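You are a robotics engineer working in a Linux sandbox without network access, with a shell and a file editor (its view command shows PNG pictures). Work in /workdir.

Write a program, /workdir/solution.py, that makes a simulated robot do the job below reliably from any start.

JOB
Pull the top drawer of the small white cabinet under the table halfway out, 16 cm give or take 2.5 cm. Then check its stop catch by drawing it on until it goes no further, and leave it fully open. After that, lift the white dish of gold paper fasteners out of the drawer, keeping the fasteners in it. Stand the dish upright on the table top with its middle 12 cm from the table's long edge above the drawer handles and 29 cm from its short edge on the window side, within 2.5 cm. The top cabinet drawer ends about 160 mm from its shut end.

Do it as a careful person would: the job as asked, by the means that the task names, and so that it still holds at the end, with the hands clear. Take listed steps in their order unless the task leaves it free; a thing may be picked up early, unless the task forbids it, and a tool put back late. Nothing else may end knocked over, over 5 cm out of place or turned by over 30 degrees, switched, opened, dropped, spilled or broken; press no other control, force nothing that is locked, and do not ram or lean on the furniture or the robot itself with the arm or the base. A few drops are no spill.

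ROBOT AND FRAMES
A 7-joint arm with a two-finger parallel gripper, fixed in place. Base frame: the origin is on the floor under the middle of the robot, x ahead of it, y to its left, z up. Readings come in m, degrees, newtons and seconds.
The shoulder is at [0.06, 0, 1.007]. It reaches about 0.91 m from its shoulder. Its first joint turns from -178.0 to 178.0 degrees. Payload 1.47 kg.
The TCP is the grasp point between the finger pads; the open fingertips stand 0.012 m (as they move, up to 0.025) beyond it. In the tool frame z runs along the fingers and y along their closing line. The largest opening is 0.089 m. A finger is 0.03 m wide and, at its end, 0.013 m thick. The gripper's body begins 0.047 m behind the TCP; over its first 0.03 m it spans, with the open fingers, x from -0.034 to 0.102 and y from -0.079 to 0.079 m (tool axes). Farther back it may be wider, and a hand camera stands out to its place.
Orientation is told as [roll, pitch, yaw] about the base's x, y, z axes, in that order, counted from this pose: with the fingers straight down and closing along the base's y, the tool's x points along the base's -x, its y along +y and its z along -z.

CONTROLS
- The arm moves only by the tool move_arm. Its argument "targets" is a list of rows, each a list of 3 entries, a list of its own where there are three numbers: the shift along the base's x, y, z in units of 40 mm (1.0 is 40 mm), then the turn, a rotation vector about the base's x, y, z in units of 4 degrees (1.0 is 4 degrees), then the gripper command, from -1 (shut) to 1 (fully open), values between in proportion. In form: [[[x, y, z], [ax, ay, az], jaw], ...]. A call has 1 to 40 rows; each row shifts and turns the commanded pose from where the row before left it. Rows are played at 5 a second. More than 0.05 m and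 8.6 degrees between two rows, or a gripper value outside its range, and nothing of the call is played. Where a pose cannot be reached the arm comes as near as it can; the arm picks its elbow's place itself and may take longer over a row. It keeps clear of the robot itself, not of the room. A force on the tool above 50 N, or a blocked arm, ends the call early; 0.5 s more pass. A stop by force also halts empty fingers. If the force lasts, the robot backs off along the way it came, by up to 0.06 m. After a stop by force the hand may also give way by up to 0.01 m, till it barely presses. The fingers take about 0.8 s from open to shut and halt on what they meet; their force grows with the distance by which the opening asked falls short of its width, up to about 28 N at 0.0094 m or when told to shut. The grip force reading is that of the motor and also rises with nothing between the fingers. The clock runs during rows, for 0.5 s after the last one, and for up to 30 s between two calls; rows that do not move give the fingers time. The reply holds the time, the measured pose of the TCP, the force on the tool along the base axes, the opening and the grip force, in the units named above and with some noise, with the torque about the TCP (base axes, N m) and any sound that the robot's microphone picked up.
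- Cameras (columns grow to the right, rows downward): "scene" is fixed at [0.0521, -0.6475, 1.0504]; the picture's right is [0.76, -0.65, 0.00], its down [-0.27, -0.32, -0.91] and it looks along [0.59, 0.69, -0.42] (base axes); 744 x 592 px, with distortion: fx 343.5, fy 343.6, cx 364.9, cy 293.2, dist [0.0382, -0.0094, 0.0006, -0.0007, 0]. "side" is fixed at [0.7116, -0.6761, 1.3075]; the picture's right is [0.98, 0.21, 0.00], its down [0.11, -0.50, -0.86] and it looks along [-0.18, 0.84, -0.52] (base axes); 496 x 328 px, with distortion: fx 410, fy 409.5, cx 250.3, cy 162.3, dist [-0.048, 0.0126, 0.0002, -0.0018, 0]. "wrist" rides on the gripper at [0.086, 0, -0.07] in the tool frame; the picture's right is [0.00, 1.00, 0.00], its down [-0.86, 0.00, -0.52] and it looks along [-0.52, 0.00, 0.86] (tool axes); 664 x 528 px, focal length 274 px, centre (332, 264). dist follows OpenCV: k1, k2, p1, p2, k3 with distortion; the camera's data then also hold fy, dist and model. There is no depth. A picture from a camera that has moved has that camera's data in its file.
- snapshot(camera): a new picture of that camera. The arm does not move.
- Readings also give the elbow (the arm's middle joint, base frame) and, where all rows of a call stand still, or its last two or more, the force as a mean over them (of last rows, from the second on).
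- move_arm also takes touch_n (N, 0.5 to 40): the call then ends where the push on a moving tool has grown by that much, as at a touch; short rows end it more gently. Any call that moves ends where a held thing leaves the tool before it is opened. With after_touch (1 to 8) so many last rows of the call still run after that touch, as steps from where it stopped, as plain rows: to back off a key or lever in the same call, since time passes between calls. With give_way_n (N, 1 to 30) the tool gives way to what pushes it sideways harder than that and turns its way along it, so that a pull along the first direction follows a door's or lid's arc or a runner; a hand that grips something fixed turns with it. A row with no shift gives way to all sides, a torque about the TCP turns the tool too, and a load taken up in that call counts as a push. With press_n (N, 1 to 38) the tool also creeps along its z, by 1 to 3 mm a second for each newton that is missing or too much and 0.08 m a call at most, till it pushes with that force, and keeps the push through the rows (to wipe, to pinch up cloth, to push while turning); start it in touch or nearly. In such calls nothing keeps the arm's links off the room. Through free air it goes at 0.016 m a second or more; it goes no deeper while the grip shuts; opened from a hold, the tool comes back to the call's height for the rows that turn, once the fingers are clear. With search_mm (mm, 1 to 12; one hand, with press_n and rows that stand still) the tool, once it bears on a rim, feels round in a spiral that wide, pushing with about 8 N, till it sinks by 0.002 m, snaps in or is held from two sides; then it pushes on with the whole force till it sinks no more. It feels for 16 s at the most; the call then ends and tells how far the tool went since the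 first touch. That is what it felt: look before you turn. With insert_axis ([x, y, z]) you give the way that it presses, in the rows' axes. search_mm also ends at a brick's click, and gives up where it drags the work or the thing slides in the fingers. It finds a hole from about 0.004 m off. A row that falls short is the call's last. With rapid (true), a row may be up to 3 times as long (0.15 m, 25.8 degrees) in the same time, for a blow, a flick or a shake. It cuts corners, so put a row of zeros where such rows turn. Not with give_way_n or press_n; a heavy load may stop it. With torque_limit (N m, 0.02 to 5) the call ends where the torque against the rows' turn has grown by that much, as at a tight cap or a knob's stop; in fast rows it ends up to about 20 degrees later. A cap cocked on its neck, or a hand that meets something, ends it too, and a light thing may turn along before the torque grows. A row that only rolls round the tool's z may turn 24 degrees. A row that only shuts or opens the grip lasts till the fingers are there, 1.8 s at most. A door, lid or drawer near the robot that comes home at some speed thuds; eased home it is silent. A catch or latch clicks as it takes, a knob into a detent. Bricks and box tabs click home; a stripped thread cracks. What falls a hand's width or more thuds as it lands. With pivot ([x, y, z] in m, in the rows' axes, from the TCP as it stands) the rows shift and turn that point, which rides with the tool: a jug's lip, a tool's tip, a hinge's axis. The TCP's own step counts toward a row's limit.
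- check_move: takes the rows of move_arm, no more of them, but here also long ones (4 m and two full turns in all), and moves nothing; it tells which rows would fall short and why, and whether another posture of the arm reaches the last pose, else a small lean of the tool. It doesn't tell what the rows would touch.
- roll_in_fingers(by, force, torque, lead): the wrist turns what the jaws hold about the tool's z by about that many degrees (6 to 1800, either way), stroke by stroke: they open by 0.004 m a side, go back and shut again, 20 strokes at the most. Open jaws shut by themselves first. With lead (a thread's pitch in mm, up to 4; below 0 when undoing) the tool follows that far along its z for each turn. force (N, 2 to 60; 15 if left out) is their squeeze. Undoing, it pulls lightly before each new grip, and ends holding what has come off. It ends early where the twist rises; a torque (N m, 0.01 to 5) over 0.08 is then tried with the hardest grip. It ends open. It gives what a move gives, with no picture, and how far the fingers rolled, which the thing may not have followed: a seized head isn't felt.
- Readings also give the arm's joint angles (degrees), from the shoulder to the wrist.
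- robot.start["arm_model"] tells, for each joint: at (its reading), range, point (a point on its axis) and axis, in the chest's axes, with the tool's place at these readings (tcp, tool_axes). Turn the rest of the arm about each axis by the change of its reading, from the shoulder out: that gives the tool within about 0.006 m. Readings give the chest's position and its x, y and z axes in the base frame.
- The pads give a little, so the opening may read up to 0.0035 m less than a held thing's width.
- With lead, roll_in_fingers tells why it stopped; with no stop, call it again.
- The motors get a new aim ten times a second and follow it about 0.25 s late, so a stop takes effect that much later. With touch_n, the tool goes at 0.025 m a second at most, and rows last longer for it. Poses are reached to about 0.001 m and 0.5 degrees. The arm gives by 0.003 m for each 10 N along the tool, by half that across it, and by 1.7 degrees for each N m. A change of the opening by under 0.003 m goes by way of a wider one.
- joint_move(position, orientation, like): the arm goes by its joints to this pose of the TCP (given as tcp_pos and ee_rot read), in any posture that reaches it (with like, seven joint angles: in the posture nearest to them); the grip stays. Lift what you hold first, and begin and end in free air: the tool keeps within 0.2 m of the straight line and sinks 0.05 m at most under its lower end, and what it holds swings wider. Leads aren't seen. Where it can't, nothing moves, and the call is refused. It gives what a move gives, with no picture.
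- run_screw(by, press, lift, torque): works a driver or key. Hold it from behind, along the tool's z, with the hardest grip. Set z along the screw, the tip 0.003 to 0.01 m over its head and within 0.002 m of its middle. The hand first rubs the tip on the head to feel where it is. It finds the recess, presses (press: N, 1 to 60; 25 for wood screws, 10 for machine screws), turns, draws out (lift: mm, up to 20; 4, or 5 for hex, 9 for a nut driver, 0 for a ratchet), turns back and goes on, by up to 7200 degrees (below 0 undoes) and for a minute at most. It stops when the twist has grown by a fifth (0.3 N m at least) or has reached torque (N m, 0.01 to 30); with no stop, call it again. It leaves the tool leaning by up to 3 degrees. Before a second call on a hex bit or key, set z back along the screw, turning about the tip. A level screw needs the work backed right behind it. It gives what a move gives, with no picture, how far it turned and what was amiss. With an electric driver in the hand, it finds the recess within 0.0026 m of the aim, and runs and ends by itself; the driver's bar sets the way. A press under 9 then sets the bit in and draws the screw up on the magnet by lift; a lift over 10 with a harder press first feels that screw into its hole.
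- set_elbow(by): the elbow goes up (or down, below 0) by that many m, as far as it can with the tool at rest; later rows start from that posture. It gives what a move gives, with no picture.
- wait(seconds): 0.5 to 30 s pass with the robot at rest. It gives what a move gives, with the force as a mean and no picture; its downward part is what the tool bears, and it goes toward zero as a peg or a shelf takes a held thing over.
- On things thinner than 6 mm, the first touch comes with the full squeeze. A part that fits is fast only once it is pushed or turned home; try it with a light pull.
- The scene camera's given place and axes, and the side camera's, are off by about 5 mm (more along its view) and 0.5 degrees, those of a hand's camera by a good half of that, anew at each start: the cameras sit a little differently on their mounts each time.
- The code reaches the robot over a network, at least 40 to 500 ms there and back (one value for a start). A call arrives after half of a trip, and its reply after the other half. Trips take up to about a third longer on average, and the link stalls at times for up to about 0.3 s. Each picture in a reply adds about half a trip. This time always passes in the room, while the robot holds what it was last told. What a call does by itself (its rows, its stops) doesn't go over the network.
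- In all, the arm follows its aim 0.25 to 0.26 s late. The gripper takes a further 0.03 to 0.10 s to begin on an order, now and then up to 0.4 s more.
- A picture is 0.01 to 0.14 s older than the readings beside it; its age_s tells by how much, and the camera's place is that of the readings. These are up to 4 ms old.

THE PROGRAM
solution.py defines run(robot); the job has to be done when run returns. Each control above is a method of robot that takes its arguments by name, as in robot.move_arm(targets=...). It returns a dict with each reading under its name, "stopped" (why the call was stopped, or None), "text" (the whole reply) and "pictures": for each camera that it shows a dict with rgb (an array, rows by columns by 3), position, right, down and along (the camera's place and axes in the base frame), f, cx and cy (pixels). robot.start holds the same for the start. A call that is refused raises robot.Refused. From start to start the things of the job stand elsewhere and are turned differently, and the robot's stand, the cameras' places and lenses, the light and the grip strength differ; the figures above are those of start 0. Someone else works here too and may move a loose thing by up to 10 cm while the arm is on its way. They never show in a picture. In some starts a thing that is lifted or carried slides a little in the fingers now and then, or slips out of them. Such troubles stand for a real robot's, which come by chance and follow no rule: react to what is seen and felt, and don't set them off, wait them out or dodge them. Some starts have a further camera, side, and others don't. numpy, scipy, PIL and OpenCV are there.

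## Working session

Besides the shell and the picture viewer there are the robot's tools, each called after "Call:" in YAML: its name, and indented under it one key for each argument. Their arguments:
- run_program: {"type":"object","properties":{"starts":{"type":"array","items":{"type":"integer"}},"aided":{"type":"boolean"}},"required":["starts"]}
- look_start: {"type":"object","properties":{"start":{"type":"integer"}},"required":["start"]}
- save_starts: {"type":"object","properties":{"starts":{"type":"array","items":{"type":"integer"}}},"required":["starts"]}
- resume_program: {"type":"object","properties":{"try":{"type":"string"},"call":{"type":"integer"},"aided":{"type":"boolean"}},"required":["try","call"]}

Start 0 reads:
time_s: 0.0
tcp_pos: [0.3184, -0.2272, 0.9504]
ee_rot: [0.0, 0.0, 0.0]
contact_force: [0.7, 0.6, 0.6]
torque: [0.0, 0.05, 0.02]
gripper_width: 0.0889
grasp_force: 0.2
joint angles: [-45.7, -23.5, 4.0, 142.7, 1.8, 60.8, 137.1]
elbow: [0.0108, 0.0534, 1.2981]
chest position: [0.0, 0.0002, 1.0072]
chest axes: [[1.0, 0.0004, 0.0], [-0.0004, 1.0, 0.0], [0.0, 0.0, 1.0]]
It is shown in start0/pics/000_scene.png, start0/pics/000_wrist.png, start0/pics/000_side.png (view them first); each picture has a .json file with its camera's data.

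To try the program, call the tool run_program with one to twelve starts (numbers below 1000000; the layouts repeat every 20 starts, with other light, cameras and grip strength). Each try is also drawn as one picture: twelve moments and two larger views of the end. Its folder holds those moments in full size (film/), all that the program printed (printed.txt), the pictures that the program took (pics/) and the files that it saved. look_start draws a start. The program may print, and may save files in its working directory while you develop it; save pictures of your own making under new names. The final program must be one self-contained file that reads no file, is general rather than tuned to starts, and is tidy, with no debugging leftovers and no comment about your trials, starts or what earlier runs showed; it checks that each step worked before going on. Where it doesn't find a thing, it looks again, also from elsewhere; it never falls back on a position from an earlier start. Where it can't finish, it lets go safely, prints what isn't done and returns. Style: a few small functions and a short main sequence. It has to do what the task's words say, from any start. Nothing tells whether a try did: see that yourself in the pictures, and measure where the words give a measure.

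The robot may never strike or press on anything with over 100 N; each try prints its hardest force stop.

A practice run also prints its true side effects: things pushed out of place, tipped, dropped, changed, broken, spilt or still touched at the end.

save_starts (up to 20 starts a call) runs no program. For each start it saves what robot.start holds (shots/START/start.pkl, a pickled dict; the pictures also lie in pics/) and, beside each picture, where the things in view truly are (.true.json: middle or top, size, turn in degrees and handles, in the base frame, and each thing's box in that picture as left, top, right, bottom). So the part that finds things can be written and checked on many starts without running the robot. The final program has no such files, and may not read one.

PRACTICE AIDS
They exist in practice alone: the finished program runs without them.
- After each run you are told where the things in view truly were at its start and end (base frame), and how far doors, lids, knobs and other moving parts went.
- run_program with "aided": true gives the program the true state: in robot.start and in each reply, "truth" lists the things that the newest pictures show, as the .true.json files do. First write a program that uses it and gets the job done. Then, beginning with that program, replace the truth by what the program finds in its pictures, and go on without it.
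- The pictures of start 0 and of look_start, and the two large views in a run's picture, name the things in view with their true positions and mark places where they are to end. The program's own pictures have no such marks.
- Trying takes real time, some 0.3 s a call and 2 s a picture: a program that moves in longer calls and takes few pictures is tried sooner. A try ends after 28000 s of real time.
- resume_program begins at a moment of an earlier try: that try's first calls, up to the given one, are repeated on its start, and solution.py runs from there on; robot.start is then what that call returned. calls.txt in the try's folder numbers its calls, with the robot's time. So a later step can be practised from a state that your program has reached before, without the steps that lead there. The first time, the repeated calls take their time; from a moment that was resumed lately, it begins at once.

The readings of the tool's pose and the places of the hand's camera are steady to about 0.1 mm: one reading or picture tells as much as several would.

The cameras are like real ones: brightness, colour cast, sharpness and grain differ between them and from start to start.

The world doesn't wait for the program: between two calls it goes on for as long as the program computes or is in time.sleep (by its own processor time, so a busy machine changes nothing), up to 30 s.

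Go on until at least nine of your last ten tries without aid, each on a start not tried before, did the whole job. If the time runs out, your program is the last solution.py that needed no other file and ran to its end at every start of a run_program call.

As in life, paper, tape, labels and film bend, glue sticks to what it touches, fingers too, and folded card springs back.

```bash
cd /workdir; ls -laR . | head -50; for f in start0/pics/*.json; do echo $f; cat $f; echo; done
```

```text
.:
total 16
drwxr-xr-x  4 agent agent 4096 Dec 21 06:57 .
drwxr-xr-x 22 root  root  4096 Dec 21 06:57 ..
drwxr-xr-x  2 agent agent 4096 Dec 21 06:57 pics
drwxr-xr-x  3 agent agent 4096 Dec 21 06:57 start0

./pics:
total 8
drwxr-xr-x 2 agent agent 4096 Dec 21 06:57 .
drwxr-xr-x 4 agent agent 4096 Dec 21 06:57 ..

./start0:
total 12
drwxr-xr-x 3 agent agent 4096 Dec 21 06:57 .
drwxr-xr-x 4 agent agent 4096 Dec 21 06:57 ..
drwxr-xr-x 2 agent agent 4096 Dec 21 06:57 pics

./start0/pics:
total 1112
drwxr-xr-x 2 agent agent   4096 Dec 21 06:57 .
drwxr-xr-x 3 agent agent   4096 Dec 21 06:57 ..
-rw-r--r-- 1 agent agent    278 Jan  1  1970 000_scene.json
-rw-r--r-- 1 agent agent 479264 Jan  1  1970 000_scene.png
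-rw-r--r-- 1 agent agent    275 Jan  1  1970 000_side.json
-rw-r--r-- 1 agent agent 226682 Jan  1  1970 000_side.png
-rw-r--r-- 1 agent agent    194 Jan  1  1970 000_wrist.json
-rw-r--r-- 1 agent agent 405436 Jan  1  1970 000_wrist.png
start0/pics/000_scene.json
{"position": [0.0521, -0.6475, 1.0504], "right": [0.7624, -0.6472, 0.0], "down": [-0.2749, -0.3238, -0.9053], "along": [0.5859, 0.6902, -0.4247], "f": 343.5, "cx": 364.9, "cy": 293.2, "fy": 343.6, "dist": [0.0382, -0.0094, 0.0006, -0.0007, 0], "model": "radial", "age_s": 0.022}
start0/pics/000_side.json
{"position": [0.7116, -0.6761, 1.3075], "right": [0.9771, 0.2128, 0.0], "down": [0.1098, -0.5043, -0.8565], "along": [-0.1823, 0.8369, -0.5161], "f": 410.0, "cx": 250.3, "cy": 162.3, "fy": 409.5, "dist": [-0.048, 0.0126, 0.0002, -0.0018, 0], "model": "radial", "age_s": 0.03}
start0/pics/000_wrist.json
{"position": [0.2328, -0.2278, 1.0203], "right": [-0.0005, 1.0, -0.0003], "down": [0.8564, 0.0005, 0.5164], "along": [0.5164, 0.0, -0.8564], "f": 274.0, "cx": 332.0, "cy": 264.0, "age_s": 0.022}
```

View /workdir/start0/pics/000_scene.png

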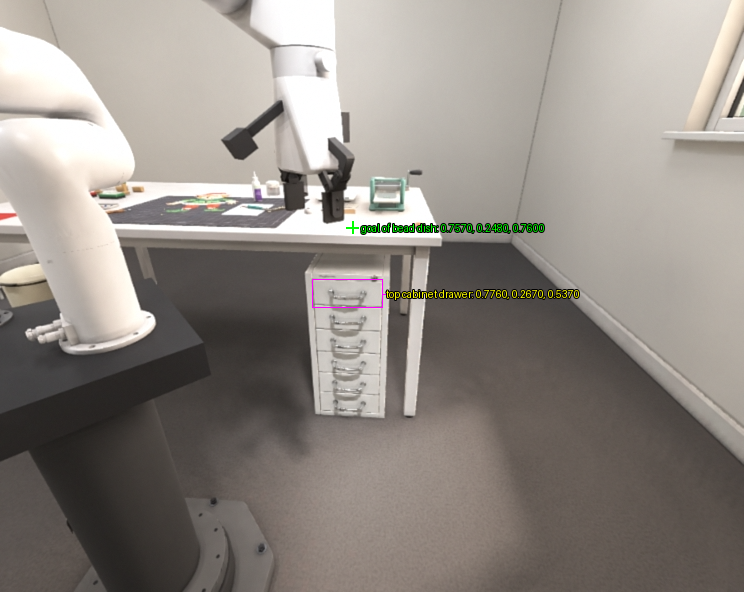

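View /workdir/start0/pics/000_wrist.png

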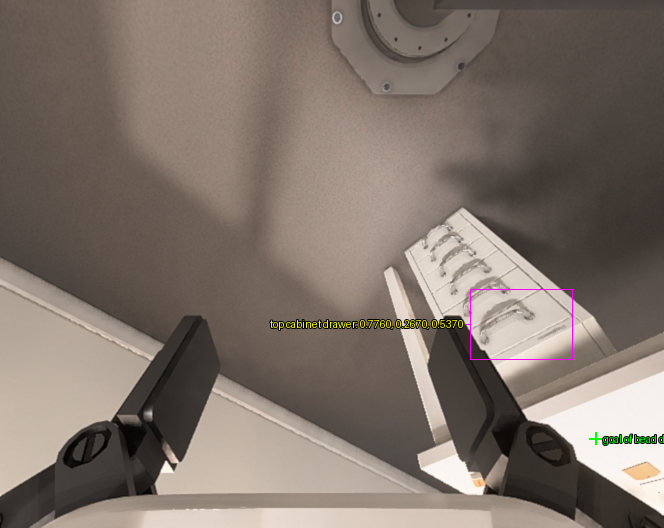

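View /workdir/start0/pics/000_side.png

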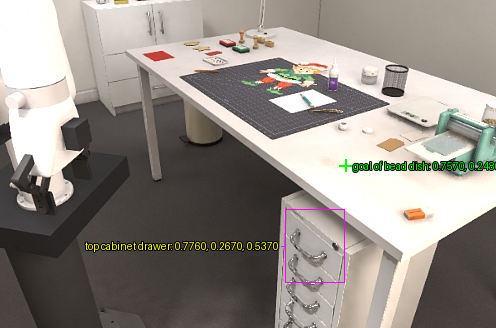

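Call:
save_starts:
  starts: [0,1,2,3,4,5,6,7,8,9,10,11,12,13,14,15,16,17,18,19]

```text
shots/0: start.pkl, pics/000_scene.true.json, pics/000_wrist.true.json, pics/000_side.true.json
shots/1: start.pkl, pics/000_scene.true.json, pics/000_wrist.true.json, pics/000_side.true.json
shots/2: start.pkl, pics/000_scene.true.json, pics/000_wrist.true.json, pics/000_side.true.json
shots/3: start.pkl, pics/000_scene.true.json, pics/000_wrist.true.json, pics/000_side.true.json
shots/4: start.pkl, pics/000_scene.true.json, pics/000_wrist.true.json, pics/000_side.true.json
shots/5: start.pkl, pics/000_scene.true.json, pics/000_wrist.true.json, pics/000_side.true.json
shots/6: start.pkl, pics/000_scene.true.json, pics/000_wrist.true.json, pics/000_side.true.json
shots/7: start.pkl, pics/000_scene.true.json, pics/000_wrist.true.json, pics/000_side.true.json
shots/8: start.pkl, pics/000_scene.true.json, pics/000_wrist.true.json, pics/000_side.true.json
shots/9: start.pkl, pics/000_scene.true.json, pics/000_wrist.true.json, pics/000_side.true.json
shots/10: start.pkl, pics/000_scene.true.json, pics/000_wrist.true.json, pics/000_side.true.json
shots/11: start.pkl, pics/000_scene.true.json, pics/000_wrist.true.json, pics/000_side.true.json
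shots/12: start.pkl, pics/000_scene.true.json, pics/000_wrist.true.json, pics/000_side.true.json
shots/13: start.pkl, pics/000_scene.true.json, pics/000_wrist.true.json, pics/000_side.true.json
shots/14: start.pkl, pics/000_scene.true.json, pics/000_wrist.true.json, pics/000_side.true.json
shots/15: start.pkl, pics/000_scene.true.json, pics/000_wrist.true.json, pics/000_side.true.json
shots/16: start.pkl, pics/000_scene.true.json, pics/000_wrist.true.json, pics/000_side.true.json
shots/17: start.pkl, pics/000_scene.true.json, pics/000_wrist.true.json, pics/000_side.true.json
shots/18: start.pkl, pics/000_scene.true.json, pics/000_wrist.true.json, pics/000_side.true.json
shots/19: start.pkl, pics/000_scene.true.json, pics/000_wrist.true.json, pics/000_side.true.json
```

```bash
cd /workdir; ls -R shots/0; for f in shots/0/pics/*.true.json; do echo $f; cat $f; echo; done; python3 -c "
import pickle
d=pickle.load(open('shots/0/start.pkl','rb'))
for k,v in d.items():
    if k=='pictures':
        for c,p in v.items():
            print(c,{a:(b if a!='rgb' else b.shape) for a,b in p.items()})
    else: print(k,repr(v))
"; nproc; python3 -V; pip list 2>/dev/null
```

```text
shots/0:
pics
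start.pkl

shots/0/pics:
000_scene.json
000_scene.png
000_scene.true.json
000_side.json
000_side.png
000_side.true.json
000_wrist.json
000_wrist.png
000_wrist.true.json
shots/0/pics/000_scene.true.json
{"time_s": 0.0, "things": [{"name": "top cabinet drawer", "centre": [0.776, 0.267, 0.537], "handles": [[0.665, 0.156, 0.552]], "moves": "slides", "axis": [-0.71, -0.71, 0.0], "now": 0.0, "shut_open": [0.0, 0.315], "box": [312, 279, 382, 307]}, {"name": "right front of the table", "top": [0.785, 0.191, 0.76], "size": [0.34, 0.16], "yaw": -45.0}]}
shots/0/pics/000_side.true.json
{"time_s": 0.0, "things": [{"name": "top cabinet drawer", "centre": [0.776, 0.267, 0.537], "handles": [[0.665, 0.156, 0.552]], "moves": "slides", "axis": [-0.71, -0.71, 0.0], "now": 0.0, "shut_open": [0.0, 0.315], "box": [285, 209, 344, 282]}, {"name": "right front of the table", "top": [0.785, 0.191, 0.76], "size": [0.34, 0.16], "yaw": -45.0}]}
shots/0/pics/000_wrist.true.json
{"time_s": 0.0, "things": [{"name": "top cabinet drawer", "centre": [0.776, 0.267, 0.537], "handles": [[0.665, 0.156, 0.552]], "moves": "slides", "axis": [-0.71, -0.71, 0.0], "now": 0.0, "shut_open": [0.0, 0.315], "box": [470, 289, 572, 359]}, {"name": "right front of the table", "top": [0.785, 0.191, 0.76], "size": [0.34, 0.16], "yaw": -45.0}]}
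stopped None
text 'time_s: 0.0\ntcp_pos: [0.3184, -0.2272, 0.9504]\nee_rot: [0.0, 0.0, 0.0]\ncontact_force: [0.7, 0.6, 0.6]\ntorque: [0.0, 0.05, 0.02]\ngripper_width: 0.0889\ngrasp_force: 0.2\njoint angles: [-45.7, -23.5, 4.0, 142.7, 1.8, 60.8, 137.1]\nelbow: [0.0108, 0.0534, 1.2981]\nchest position: [0.0, 0.0002, 1.0072]\nchest axes: [[1.0, 0.0004, 0.0], [-0.0004, 1.0, 0.0], [0.0, 0.0, 1.0]]'
time_s 0.0
tcp_pos [0.3184, -0.2272, 0.9504]
ee_rot [0.0, 0.0, 0.0]
contact_force [0.7, 0.6, 0.6]
torque [0.0, 0.05, 0.02]
gripper_width 0.0889
grasp_force 0.2
joint angles [-45.7, -23.5, 4.0, 142.7, 1.8, 60.8, 137.1]
elbow [0.0108, 0.0534, 1.2981]
chest position [0.0, 0.0002, 1.0072]
chest axes [[1.0, 0.0004, 0.0], [-0.0004, 1.0, 0.0], [0.0, 0.0, 1.0]]
scene {'position': array([ 0.0521, -0.6475,  1.0504]), 'right': array([ 0.7624, -0.6472,  0.    ]), 'down': array([-0.2749, -0.3238, -0.9053]), 'along': array([ 0.5859,  0.6902, -0.4247]), 'f': 343.5, 'cx': 364.9, 'cy': 293.2, 'fy': 343.6, 'dist': array([ 0.0382, -0.0094,  0.0006, -0.0007,  0.    ]), 'model': 'radial', 'age_s': 0.022, 'rgb': (592, 744, 3)}
wrist {'position': array([ 0.2328, -0.2278,  1.0203]), 'right': array([-5.e-04,  1.e+00, -3.e-04]), 'down': array([8.564e-01, 5.000e-04, 5.164e-01]), 'along': array([ 0.5164,  0.    , -0.8564]), 'f': 274.0, 'cx': 332.0, 'cy': 264.0, 'age_s': 0.022, 'rgb': (528, 664, 3)}
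side {'position': array([ 0.7116, -0.6761,  1.3075]), 'right': array([0.9771, 0.2128, 0.    ]), 'down': array([ 0.1098, -0.5043, -0.8565]), 'along': array([-0.1823,  0.8369, -0.5161]), 'f': 410.0, 'cx': 250.3, 'cy': 162.3, 'fy': 409.5, 'dist': array([-0.048 ,  0.0126,  0.0002, -0.0018,  0.    ]), 'model': 'radial', 'age_s': 0.03, 'rgb': (328, 496, 3)}
arm_model {'at': [-45.68, -23.55, 3.96, 142.66, 1.81, 60.84, 137.06], 'range': [[-175.0, 175.0], [-116.0, 118.0], [-175.0, 175.0], [-3.0, 181.0], [-175.0, 175.0], [-95.0, 178.0], [-175.0, 175.0]], 'point': [[0.06, 0.0, 0.0], [0.06, 0.0, 0.0], [-0.0218, 0.0837, 0.2686], [0.0144, 0.0519, 0.2895], [0.2627, -0.1757, 0.1903], [0.2627, -0.1757, 0.1903], [0.3183, -0.2275, 0.0933]], 'axis': [[0.0, 0.0, 1.0], [0.7154, 0.6987, 0.0], [-0.2791, 0.2858, 0.9167], [0.6694, 0.7424, -0.0276], [0.6395, -0.5948, -0.4872], [0.681, 0.7322, 0.0], [0.0, -0.0001, -1.0]], 'slides': [False, False, False, False, False, False, False], 'tcp': [0.3183, -0.2275, -0.0565], 'tool_axes': [[-1.0, -0.0003, 0.0], [-0.0003, 1.0, -0.0001], [0.0, -0.0001, -1.0]]}
2
Python 3.13.15
```

```bash
cd /workdir; python3 -c "
import pickle,json
import numpy as np
for s in range(20):
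    d=pickle.load(open(f'shots/{s}/start.pkl','rb'))
    print(s,d['tcp_pos'],d['ee_rot'],list(d['pictures']),[ (p['rgb'].shape, np.round(p['position'],2).tolist()) for c,p in d['pictures'].items() if c!='wrist'])
    print('   ',json.load(open(f'shots/{s}/pics/000_scene.true.json')))
"
```

```text
0 [0.3184, -0.2272, 0.9504] [0.0, 0.0, 0.0] ['scene', 'wrist', 'side'] [((592, 744, 3), [0.05, -0.65, 1.05]), ((328, 496, 3), [0.71, -0.68, 1.31])]
    {'time_s': 0.0, 'things': [{'name': 'top cabinet drawer', 'centre': [0.776, 0.267, 0.537], 'handles': [[0.665, 0.156, 0.552]], 'moves': 'slides', 'axis': [-0.71, -0.71, 0.0], 'now': 0.0, 'shut_open': [0.0, 0.315], 'box': [312, 279, 382, 307]}, {'name': 'right front of the table', 'top': [0.785, 0.191, 0.76], 'size': [0.34, 0.16], 'yaw': -45.0}]}
1 [0.2563, 0.2949, 1.0005] [0.0, -0.1, 0.0] ['scene', 'wrist', 'side'] [((592, 744, 3), [0.22, -0.5, 1.05]), ((328, 496, 3), [0.16, -0.59, 1.32])]
    {'time_s': 0.0, 'things': [{'name': 'top cabinet drawer', 'centre': [0.705, 0.197, 0.537], 'handles': [[0.594, 0.085, 0.552]], 'moves': 'slides', 'axis': [-0.71, -0.71, 0.0], 'now': 0.0, 'shut_open': [0.0, 0.315], 'box': [313, 370, 418, 418]}, {'name': 'right front of the table', 'top': [0.714, 0.12, 0.76], 'size': [0.34, 0.16], 'yaw': -45.0}]}
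2 [0.4518, 0.1005, 0.9708] [0.0, 0.0, 0.0] ['scene', 'wrist', 'side'] [((592, 744, 3), [0.05, -0.5, 1.05]), ((328, 496, 3), [-0.1, 0.83, 1.48])]
    {'time_s': 0.0, 'things': [{'name': 'top cabinet drawer', 'centre': [0.635, 0.267, 0.537], 'handles': [[0.523, 0.156, 0.552]], 'moves': 'slides', 'axis': [-0.71, -0.71, 0.0], 'now': 0.0, 'shut_open': [0.0, 0.315], 'box': [441, 351, 526, 404]}, {'name': 'right front of the table', 'top': [0.643, 0.191, 0.76], 'size': [0.34, 0.16], 'yaw': -45.0}, {'name': 'eraser', 'centre': [0.778, 0.085, 0.766], 'size': [0.062, 0.022, 0.012], 'yaw': 25.0, 'tilt': 0, 'foot_top_z': [0.76, 0.772], 'box': [581, 310, 600, 322]}]}
3 [0.4514, -0.1024, 1.0041] [0.0, 0.0, 0.0] ['scene', 'wrist', 'side'] [((592, 744, 3), [0.4, -0.65, 1.05]), ((328, 496, 3), [1.25, -0.51, 1.63])]
    {'time_s': 0.0, 'things': [{'name': 'top cabinet drawer', 'centre': [0.741, 0.232, 0.537], 'handles': [[0.629, 0.12, 0.552]], 'moves': 'slides', 'axis': [-0.71, -0.71, 0.0], 'now': 0.0, 'shut_open': [0.0, 0.315], 'box': [334, 375, 402, 421]}, {'name': 'right front of the table', 'top': [0.75, 0.156, 0.76], 'size': [0.34, 0.16], 'yaw': -45.0}]}
4 [0.4661, 0.2607, 1.0234] [0.0, 0.0, 0.0] ['scene', 'wrist', 'side'] [((592, 744, 3), [0.22, -0.65, 1.05]), ((328, 496, 3), [0.89, 0.47, 1.49])]
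    {'time_s': 0.0, 'things': [{'name': 'top cabinet drawer', 'centre': [0.31, 0.638, 0.537], 'handles': [[0.31, 0.48, 0.552]], 'moves': 'slides', 'axis': [0.0, -1.0, 0.0], 'now': 0.0, 'shut_open': [0.0, 0.315], 'box': [439, 307, 518, 340]}, {'name': 'right front of the table', 'top': [0.37, 0.59, 0.76], 'size': [0.34, 0.16], 'yaw': 0.0}, {'name': 'eraser', 'centre': [0.54, 0.61, 0.766], 'size': [0.062, 0.022, 0.012], 'yaw': 70.0, 'tilt': 0, 'foot_top_z': [0.76, 0.772], 'box': [555, 250, 567, 258]}]}
5 [0.533, -0.0367, 0.9571] [0.0, 0.0, 0.1] ['scene', 'wrist', 'side'] [((592, 744, 3), [0.4, 0.65, 1.05]), ((328, 496, 3), [0.65, 0.69, 1.46])]
    {'time_s': 0.0, 'things': [{'name': 'top cabinet drawer', 'centre': [0.762, -0.069, 0.537], 'handles': [[0.651, 0.043, 0.552]], 'moves': 'slides', 'axis': [-0.71, 0.71, 0.0], 'now': 0.0, 'shut_open': [0.0, 0.315], 'box': [179, 339, 289, 422]}, {'name': 'right front of the table', 'top': [0.686, -0.078, 0.76], 'size': [0.34, 0.16], 'yaw': -135.0}, {'name': 'eraser', 'centre': [0.58, -0.212, 0.766], 'size': [0.062, 0.022, 0.012], 'yaw': -65.0, 'tilt': 0, 'foot_top_z': [0.76, 0.772], 'box': [291, 244, 306, 256]}, {'name': 'embossing folder', 'centre': [0.816, -0.292, 0.822], 'handles': [[0.778, -0.254, 0.822]], 'moves': 'turns', 'axis': [0.71, 0.71, 0.0], 'pivot': [0.852, -0.329, 0.821], 'now': -0.0, 'shut_open': [0.0, 100.0], 'box': [190, 215, 232, 226]}, {'name': 'press bed', 'centre': [0.824, -0.3, 0.816], 'moves': 'slides', 'axis': [0.71, -0.71, 0.0], 'now': 0.0, 'shut_open': [0.0, 0.172], 'box': [181, 211, 247, 234]}, {'name': 'gift tag', 'centre': [0.909, -0.18, 0.761], 'size': [0.048, 0.08, 0.002], 'yaw': -129.0, 'tilt': 0, 'foot_top_z': [0.76, 0.761], 'box': [143, 251, 177, 263]}]}
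6 [0.3054, 0.3121, 0.9529] [0.0, 0.0, 0.0] ['scene', 'wrist', 'side'] [((592, 744, 3), [0.05, -0.5, 1.05]), ((328, 496, 3), [0.79, -0.4, 1.84])]
    {'time_s': 0.0, 'things': [{'name': 'top cabinet drawer', 'centre': [0.705, 0.479, 0.537], 'handles': [[0.594, 0.368, 0.552]], 'moves': 'slides', 'axis': [-0.71, -0.71, 0.0], 'now': 0.0, 'shut_open': [0.0, 0.315], 'box': [460, 337, 546, 387]}, {'name': 'right front of the table', 'top': [0.714, 0.403, 0.76], 'size': [0.34, 0.16], 'yaw': -45.0}]}
7 [0.4622, 0.0239, 1.0148] [0.0, 0.0, 0.1] ['scene', 'wrist', 'side'] [((592, 744, 3), [0.22, -0.5, 1.05]), ((328, 496, 3), [0.03, 0.57, 1.26])]
    {'time_s': 0.0, 'things': [{'name': 'top cabinet drawer', 'centre': [0.705, 0.267, 0.537], 'handles': [[0.594, 0.156, 0.552]], 'moves': 'slides', 'axis': [-0.71, -0.71, 0.0], 'now': 0.0, 'shut_open': [0.0, 0.315], 'box': [185, 389, 295, 432]}, {'name': 'right front of the table', 'top': [0.714, 0.191, 0.76], 'size': [0.34, 0.16], 'yaw': -45.0}]}
8 [0.3884, 0.3002, 0.9883] [0.0, 0.0, 0.0] ['scene', 'wrist', 'side'] [((592, 744, 3), [0.22, -0.65, 1.05]), ((328, 496, 3), [1.09, 0.33, 1.24])]
    {'time_s': 0.0, 'things': [{'name': 'top cabinet drawer', 'centre': [0.31, 0.688, 0.537], 'handles': [[0.31, 0.53, 0.552]], 'moves': 'slides', 'axis': [0.0, -1.0, 0.0], 'now': 0.0, 'shut_open': [0.0, 0.315], 'box': [97, 404, 192, 456]}, {'name': 'right front of the table', 'top': [0.37, 0.64, 0.76], 'size': [0.34, 0.16], 'yaw': 0.0}, {'name': 'eraser', 'centre': [0.54, 0.66, 0.766], 'size': [0.062, 0.022, 0.012], 'yaw': 70.0, 'tilt': 0, 'foot_top_z': [0.76, 0.772], 'box': [215, 338, 223, 345]}]}
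9 [0.4036, 0.1334, 0.9614] [0.0, 0.0, 0.0] ['scene', 'wrist', 'side'] [((592, 744, 3), [0.05, -0.65, 1.21]), ((328, 496, 3), [0.86, -0.45, 1.45])]
    {'time_s': 0.0, 'things': [{'name': 'top cabinet drawer', 'centre': [0.705, 0.267, 0.537], 'handles': [[0.594, 0.156, 0.552]], 'moves': 'slides', 'axis': [-0.71, -0.71, 0.0], 'now': 0.0, 'shut_open': [0.0, 0.315], 'box': [178, 357, 261, 395]}, {'name': 'right front of the table', 'top': [0.714, 0.191, 0.76], 'size': [0.34, 0.16], 'yaw': -45.0}]}
10 [0.4512, -0.1039, 0.9757] [0.0, 0.0, 0.1] ['scene', 'wrist', 'side'] [((592, 744, 3), [0.05, 0.5, 1.21]), ((328, 496, 3), [0.62, -0.55, 1.45])]
    {'time_s': 0.0, 'things': [{'name': 'top cabinet drawer', 'centre': [0.67, 0.232, 0.537], 'handles': [[0.559, 0.12, 0.552]], 'moves': 'slides', 'axis': [-0.71, -0.71, 0.0], 'now': 0.0, 'shut_open': [0.0, 0.315], 'box': [396, 375, 426, 449]}, {'name': 'right front of the table', 'top': [0.679, 0.156, 0.76], 'size': [0.34, 0.16], 'yaw': -45.0}, {'name': 'eraser', 'centre': [0.813, 0.05, 0.766], 'size': [0.062, 0.022, 0.012], 'yaw': 25.0, 'tilt': 0, 'foot_top_z': [0.76, 0.772], 'box': [394, 297, 413, 308]}]}
11 [0.4408, -0.1415, 1.0257] [0.0, 0.0, 0.1] ['scene', 'wrist', 'side'] [((592, 744, 3), [0.05, -0.65, 1.21]), ((328, 496, 3), [0.97, -0.44, 1.35])]
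    {'time_s': 0.0, 'things': [{'name': 'top cabinet drawer', 'centre': [0.705, 0.267, 0.537], 'handles': [[0.594, 0.156, 0.552]], 'moves': 'slides', 'axis': [-0.71, -0.71, 0.0], 'now': 0.0, 'shut_open': [0.0, 0.315], 'box': [342, 252, 400, 277]}, {'name': 'right front of the table', 'top': [0.714, 0.191, 0.76], 'size': [0.34, 0.16], 'yaw': -45.0}]}
12 [0.443, -0.1346, 0.9906] [0.0, 0.0, 0.0] ['scene', 'wrist', 'side'] [((592, 744, 3), [0.4, -0.65, 1.05]), ((328, 496, 3), [-0.07, -1.04, 1.67])]
    {'time_s': 0.0, 'things': [{'name': 'top cabinet drawer', 'centre': [0.688, -0.31, 0.537], 'handles': [[0.53, -0.31, 0.552]], 'moves': 'slides', 'axis': [-1.0, 0.0, 0.0], 'now': 0.0, 'shut_open': [0.0, 0.315], 'box': [371, 375, 430, 508]}, {'name': 'right front of the table', 'top': [0.64, -0.37, 0.76], 'size': [0.34, 0.16], 'yaw': -90.0}, {'name': 'stud pot', 'centre': [0.822, -0.134, 0.769], 'size': [0.03, 0.03, 0.018], 'yaw': -90.0, 'tilt': 0, 'foot_top_z': [0.76, 0.778], 'box': [463, 274, 477, 286]}]}
13 [0.298, 0.2011, 0.9751] [0.0, 0.0, 0.0] ['scene', 'wrist', 'side'] [((592, 744, 3), [0.22, -0.5, 1.05]), ((328, 496, 3), [0.91, -0.44, 1.43])]
    {'time_s': 0.0, 'things': [{'name': 'top cabinet drawer', 'centre': [0.705, 0.196, 0.537], 'handles': [[0.594, 0.085, 0.552]], 'moves': 'slides', 'axis': [-0.71, -0.71, 0.0], 'now': 0.0, 'shut_open': [0.0, 0.315], 'box': [384, 363, 466, 412]}, {'name': 'right front of the table', 'top': [0.714, 0.12, 0.76], 'size': [0.34, 0.16], 'yaw': -45.0}]}
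14 [0.4104, 0.3312, 1.0315] [0.0, 0.0, 0.1] ['scene', 'wrist', 'side'] [((592, 744, 3), [0.05, -0.65, 1.21]), ((328, 496, 3), [1.16, -0.78, 1.38])]
    {'time_s': 0.0, 'things': [{'name': 'top cabinet drawer', 'centre': [0.705, 0.267, 0.537], 'handles': [[0.594, 0.156, 0.552]], 'moves': 'slides', 'axis': [-0.71, -0.71, 0.0], 'now': 0.0, 'shut_open': [0.0, 0.315], 'box': [433, 313, 504, 355]}, {'name': 'right front of the table', 'top': [0.714, 0.191, 0.76], 'size': [0.34, 0.16], 'yaw': -45.0}, {'name': 'stud pot', 'centre': [0.676, 0.486, 0.769], 'size': [0.03, 0.03, 0.018], 'yaw': -45.0, 'tilt': 0, 'foot_top_z': [0.76, 0.778], 'box': [442, 240, 450, 246]}, {'name': 'tweezers', 'centre': [0.617, 0.597, 0.767], 'size': [0.118, 0.013, 0.01], 'yaw': 10.0, 'tilt': 0, 'foot_top_z': [0.762, 0.772], 'box': [409, 234, 432, 239]}, {'name': 'pick-up tool cap', 'centre': [0.569, 0.625, 0.768], 'size': [0.012, 0.012, 0.018], 'yaw': 25.0, 'tilt': 90, 'foot_top_z': [0.76, 0.777]}, {'name': 'tweezers leaf', 'centre': [0.623, 0.591, 0.767], 'handles': [[0.634, 0.591, 0.767]], 'moves': 'turns', 'axis': [0.0, 0.0, 1.0], 'pivot': [0.581, 0.588, 0.767], 'now': -0.0, 'shut_open': [0.0, 5.0], 'box': [413, 235, 433, 239]}]}
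15 [0.2627, -0.3606, 0.9443] [0.0, 0.0, 0.0] ['scene', 'wrist', 'side'] [((592, 744, 3), [0.4, -0.5, 1.21]), ((328, 496, 3), [0.0, -0.85, 1.41])]
    {'time_s': 0.0, 'things': [{'name': 'top cabinet drawer', 'centre': [0.638, -0.31, 0.537], 'handles': [[0.48, -0.31, 0.552]], 'moves': 'slides', 'axis': [-1.0, 0.0, 0.0], 'now': 0.0, 'shut_open': [0.0, 0.315], 'box': [420, 308, 457, 418]}, {'name': 'right front of the table', 'top': [0.59, -0.37, 0.76], 'size': [0.34, 0.16], 'yaw': -90.0}, {'name': 'eraser', 'centre': [0.61, -0.54, 0.766], 'size': [0.062, 0.022, 0.012], 'yaw': -20.0, 'tilt': 0, 'foot_top_z': [0.76, 0.772], 'box': [494, 507, 558, 571]}]}
16 [0.399, -0.3546, 1.0357] [0.0, 0.0, 0.0] ['scene', 'wrist', 'side'] [((592, 744, 3), [0.05, -0.65, 1.05]), ((328, 496, 3), [0.55, 0.46, 1.5])]
    {'time_s': 0.0, 'things': [{'name': 'top cabinet drawer', 'centre': [0.688, -0.01, 0.537], 'handles': [[0.53, -0.01, 0.552]], 'moves': 'slides', 'axis': [-1.0, 0.0, 0.0], 'now': 0.0, 'shut_open': [0.0, 0.315], 'box': [431, 343, 485, 415]}, {'name': 'right front of the table', 'top': [0.64, -0.07, 0.76], 'size': [0.34, 0.16], 'yaw': -90.0}, {'name': 'eraser', 'centre': [0.66, -0.24, 0.766], 'size': [0.062, 0.022, 0.012], 'yaw': -20.0, 'tilt': 0, 'foot_top_z': [0.76, 0.772], 'box': [550, 331, 586, 341]}]}
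17 [0.5163, -0.1301, 0.9511] [0.0, 0.0, 0.1] ['scene', 'wrist', 'side'] [((592, 744, 3), [0.4, -0.65, 1.05]), ((328, 496, 3), [0.18, 0.63, 1.28])]
    {'time_s': 0.0, 'things': [{'name': 'top cabinet drawer', 'centre': [0.741, 0.303, 0.537], 'handles': [[0.629, 0.191, 0.552]], 'moves': 'slides', 'axis': [-0.71, -0.71, 0.0], 'now': 0.0, 'shut_open': [0.0, 0.315], 'box': [470, 356, 548, 419]}, {'name': 'right front of the table', 'top': [0.749, 0.227, 0.76], 'size': [0.34, 0.16], 'yaw': -45.0}]}
18 [0.5162, -0.1374, 0.964] [0.0, 0.0, 0.1] ['scene', 'wrist', 'side'] [((592, 744, 3), [0.22, -0.65, 1.05]), ((328, 496, 3), [0.61, -0.55, 1.36])]
    {'time_s': 0.0, 'things': [{'name': 'top cabinet drawer', 'centre': [0.741, 0.303, 0.537], 'handles': [[0.629, 0.191, 0.552]], 'moves': 'slides', 'axis': [-0.71, -0.71, 0.0], 'now': 0.0, 'shut_open': [0.0, 0.315], 'box': [372, 349, 454, 397]}, {'name': 'right front of the table', 'top': [0.749, 0.227, 0.76], 'size': [0.34, 0.16], 'yaw': -45.0}]}
19 [0.086, -0.3991, 0.9747] [0.0, 0.0, 0.0] ['scene', 'wrist', 'side'] [((592, 744, 3), [0.4, 0.65, 1.21]), ((328, 496, 3), [-0.44, -0.37, 1.46])]
    {'time_s': 0.0, 'things': [{'name': 'top cabinet drawer', 'centre': [0.302, -0.741, 0.537], 'handles': [[0.191, -0.629, 0.552]], 'moves': 'slides', 'axis': [-0.71, 0.71, 0.0], 'now': 0.0, 'shut_open': [0.0, 0.315], 'box': [184, 287, 223, 335]}, {'name': 'right front of the table', 'top': [0.226, -0.749, 0.76], 'size': [0.34, 0.16], 'yaw': -135.0}]}
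```

```bash
cd /workdir; mkdir -p v; cat > mont.py <<'E'
import sys, numpy as np, cv2
def mont(ims, cols, w, out, labels=None):
    t=[]
    for i,im in enumerate(ims):
        if isinstance(im,str): im=cv2.imread(im)
        h=int(im.shape[0]*w/im.shape[1]); im=cv2.resize(im,(w,h),interpolation=cv2.INTER_AREA if w<im.shape[1] else cv2.INTER_CUBIC)
        cv2.putText(im,str(labels[i] if labels else i),(5,20),0,0.6,(0,0,255),2)
        t.append(im)
    H=max(x.shape[0] for x in t)
    t=[np.pad(x,((0,H-x.shape[0]),(0,0),(0,0))) for x in t]
    while len(t)%cols: t.append(np.zeros_like(t[0]))
    cv2.imwrite(out,np.vstack([np.hstack(t[i:i+cols]) for i in range(0,len(t),cols)]))
E
python3 -c "
from mont import *
mont([f'shots/{s}/pics/000_scene.png' for s in range(20)],5,400,'v/scene.png')
mont([f'shots/{s}/pics/000_wrist.png' for s in range(20)],5,400,'v/wrist.png')
mont([f'shots/{s}/pics/000_side.png' for s in range(20)],5,400,'v/side.png')
"
```

```text
(no output)
```

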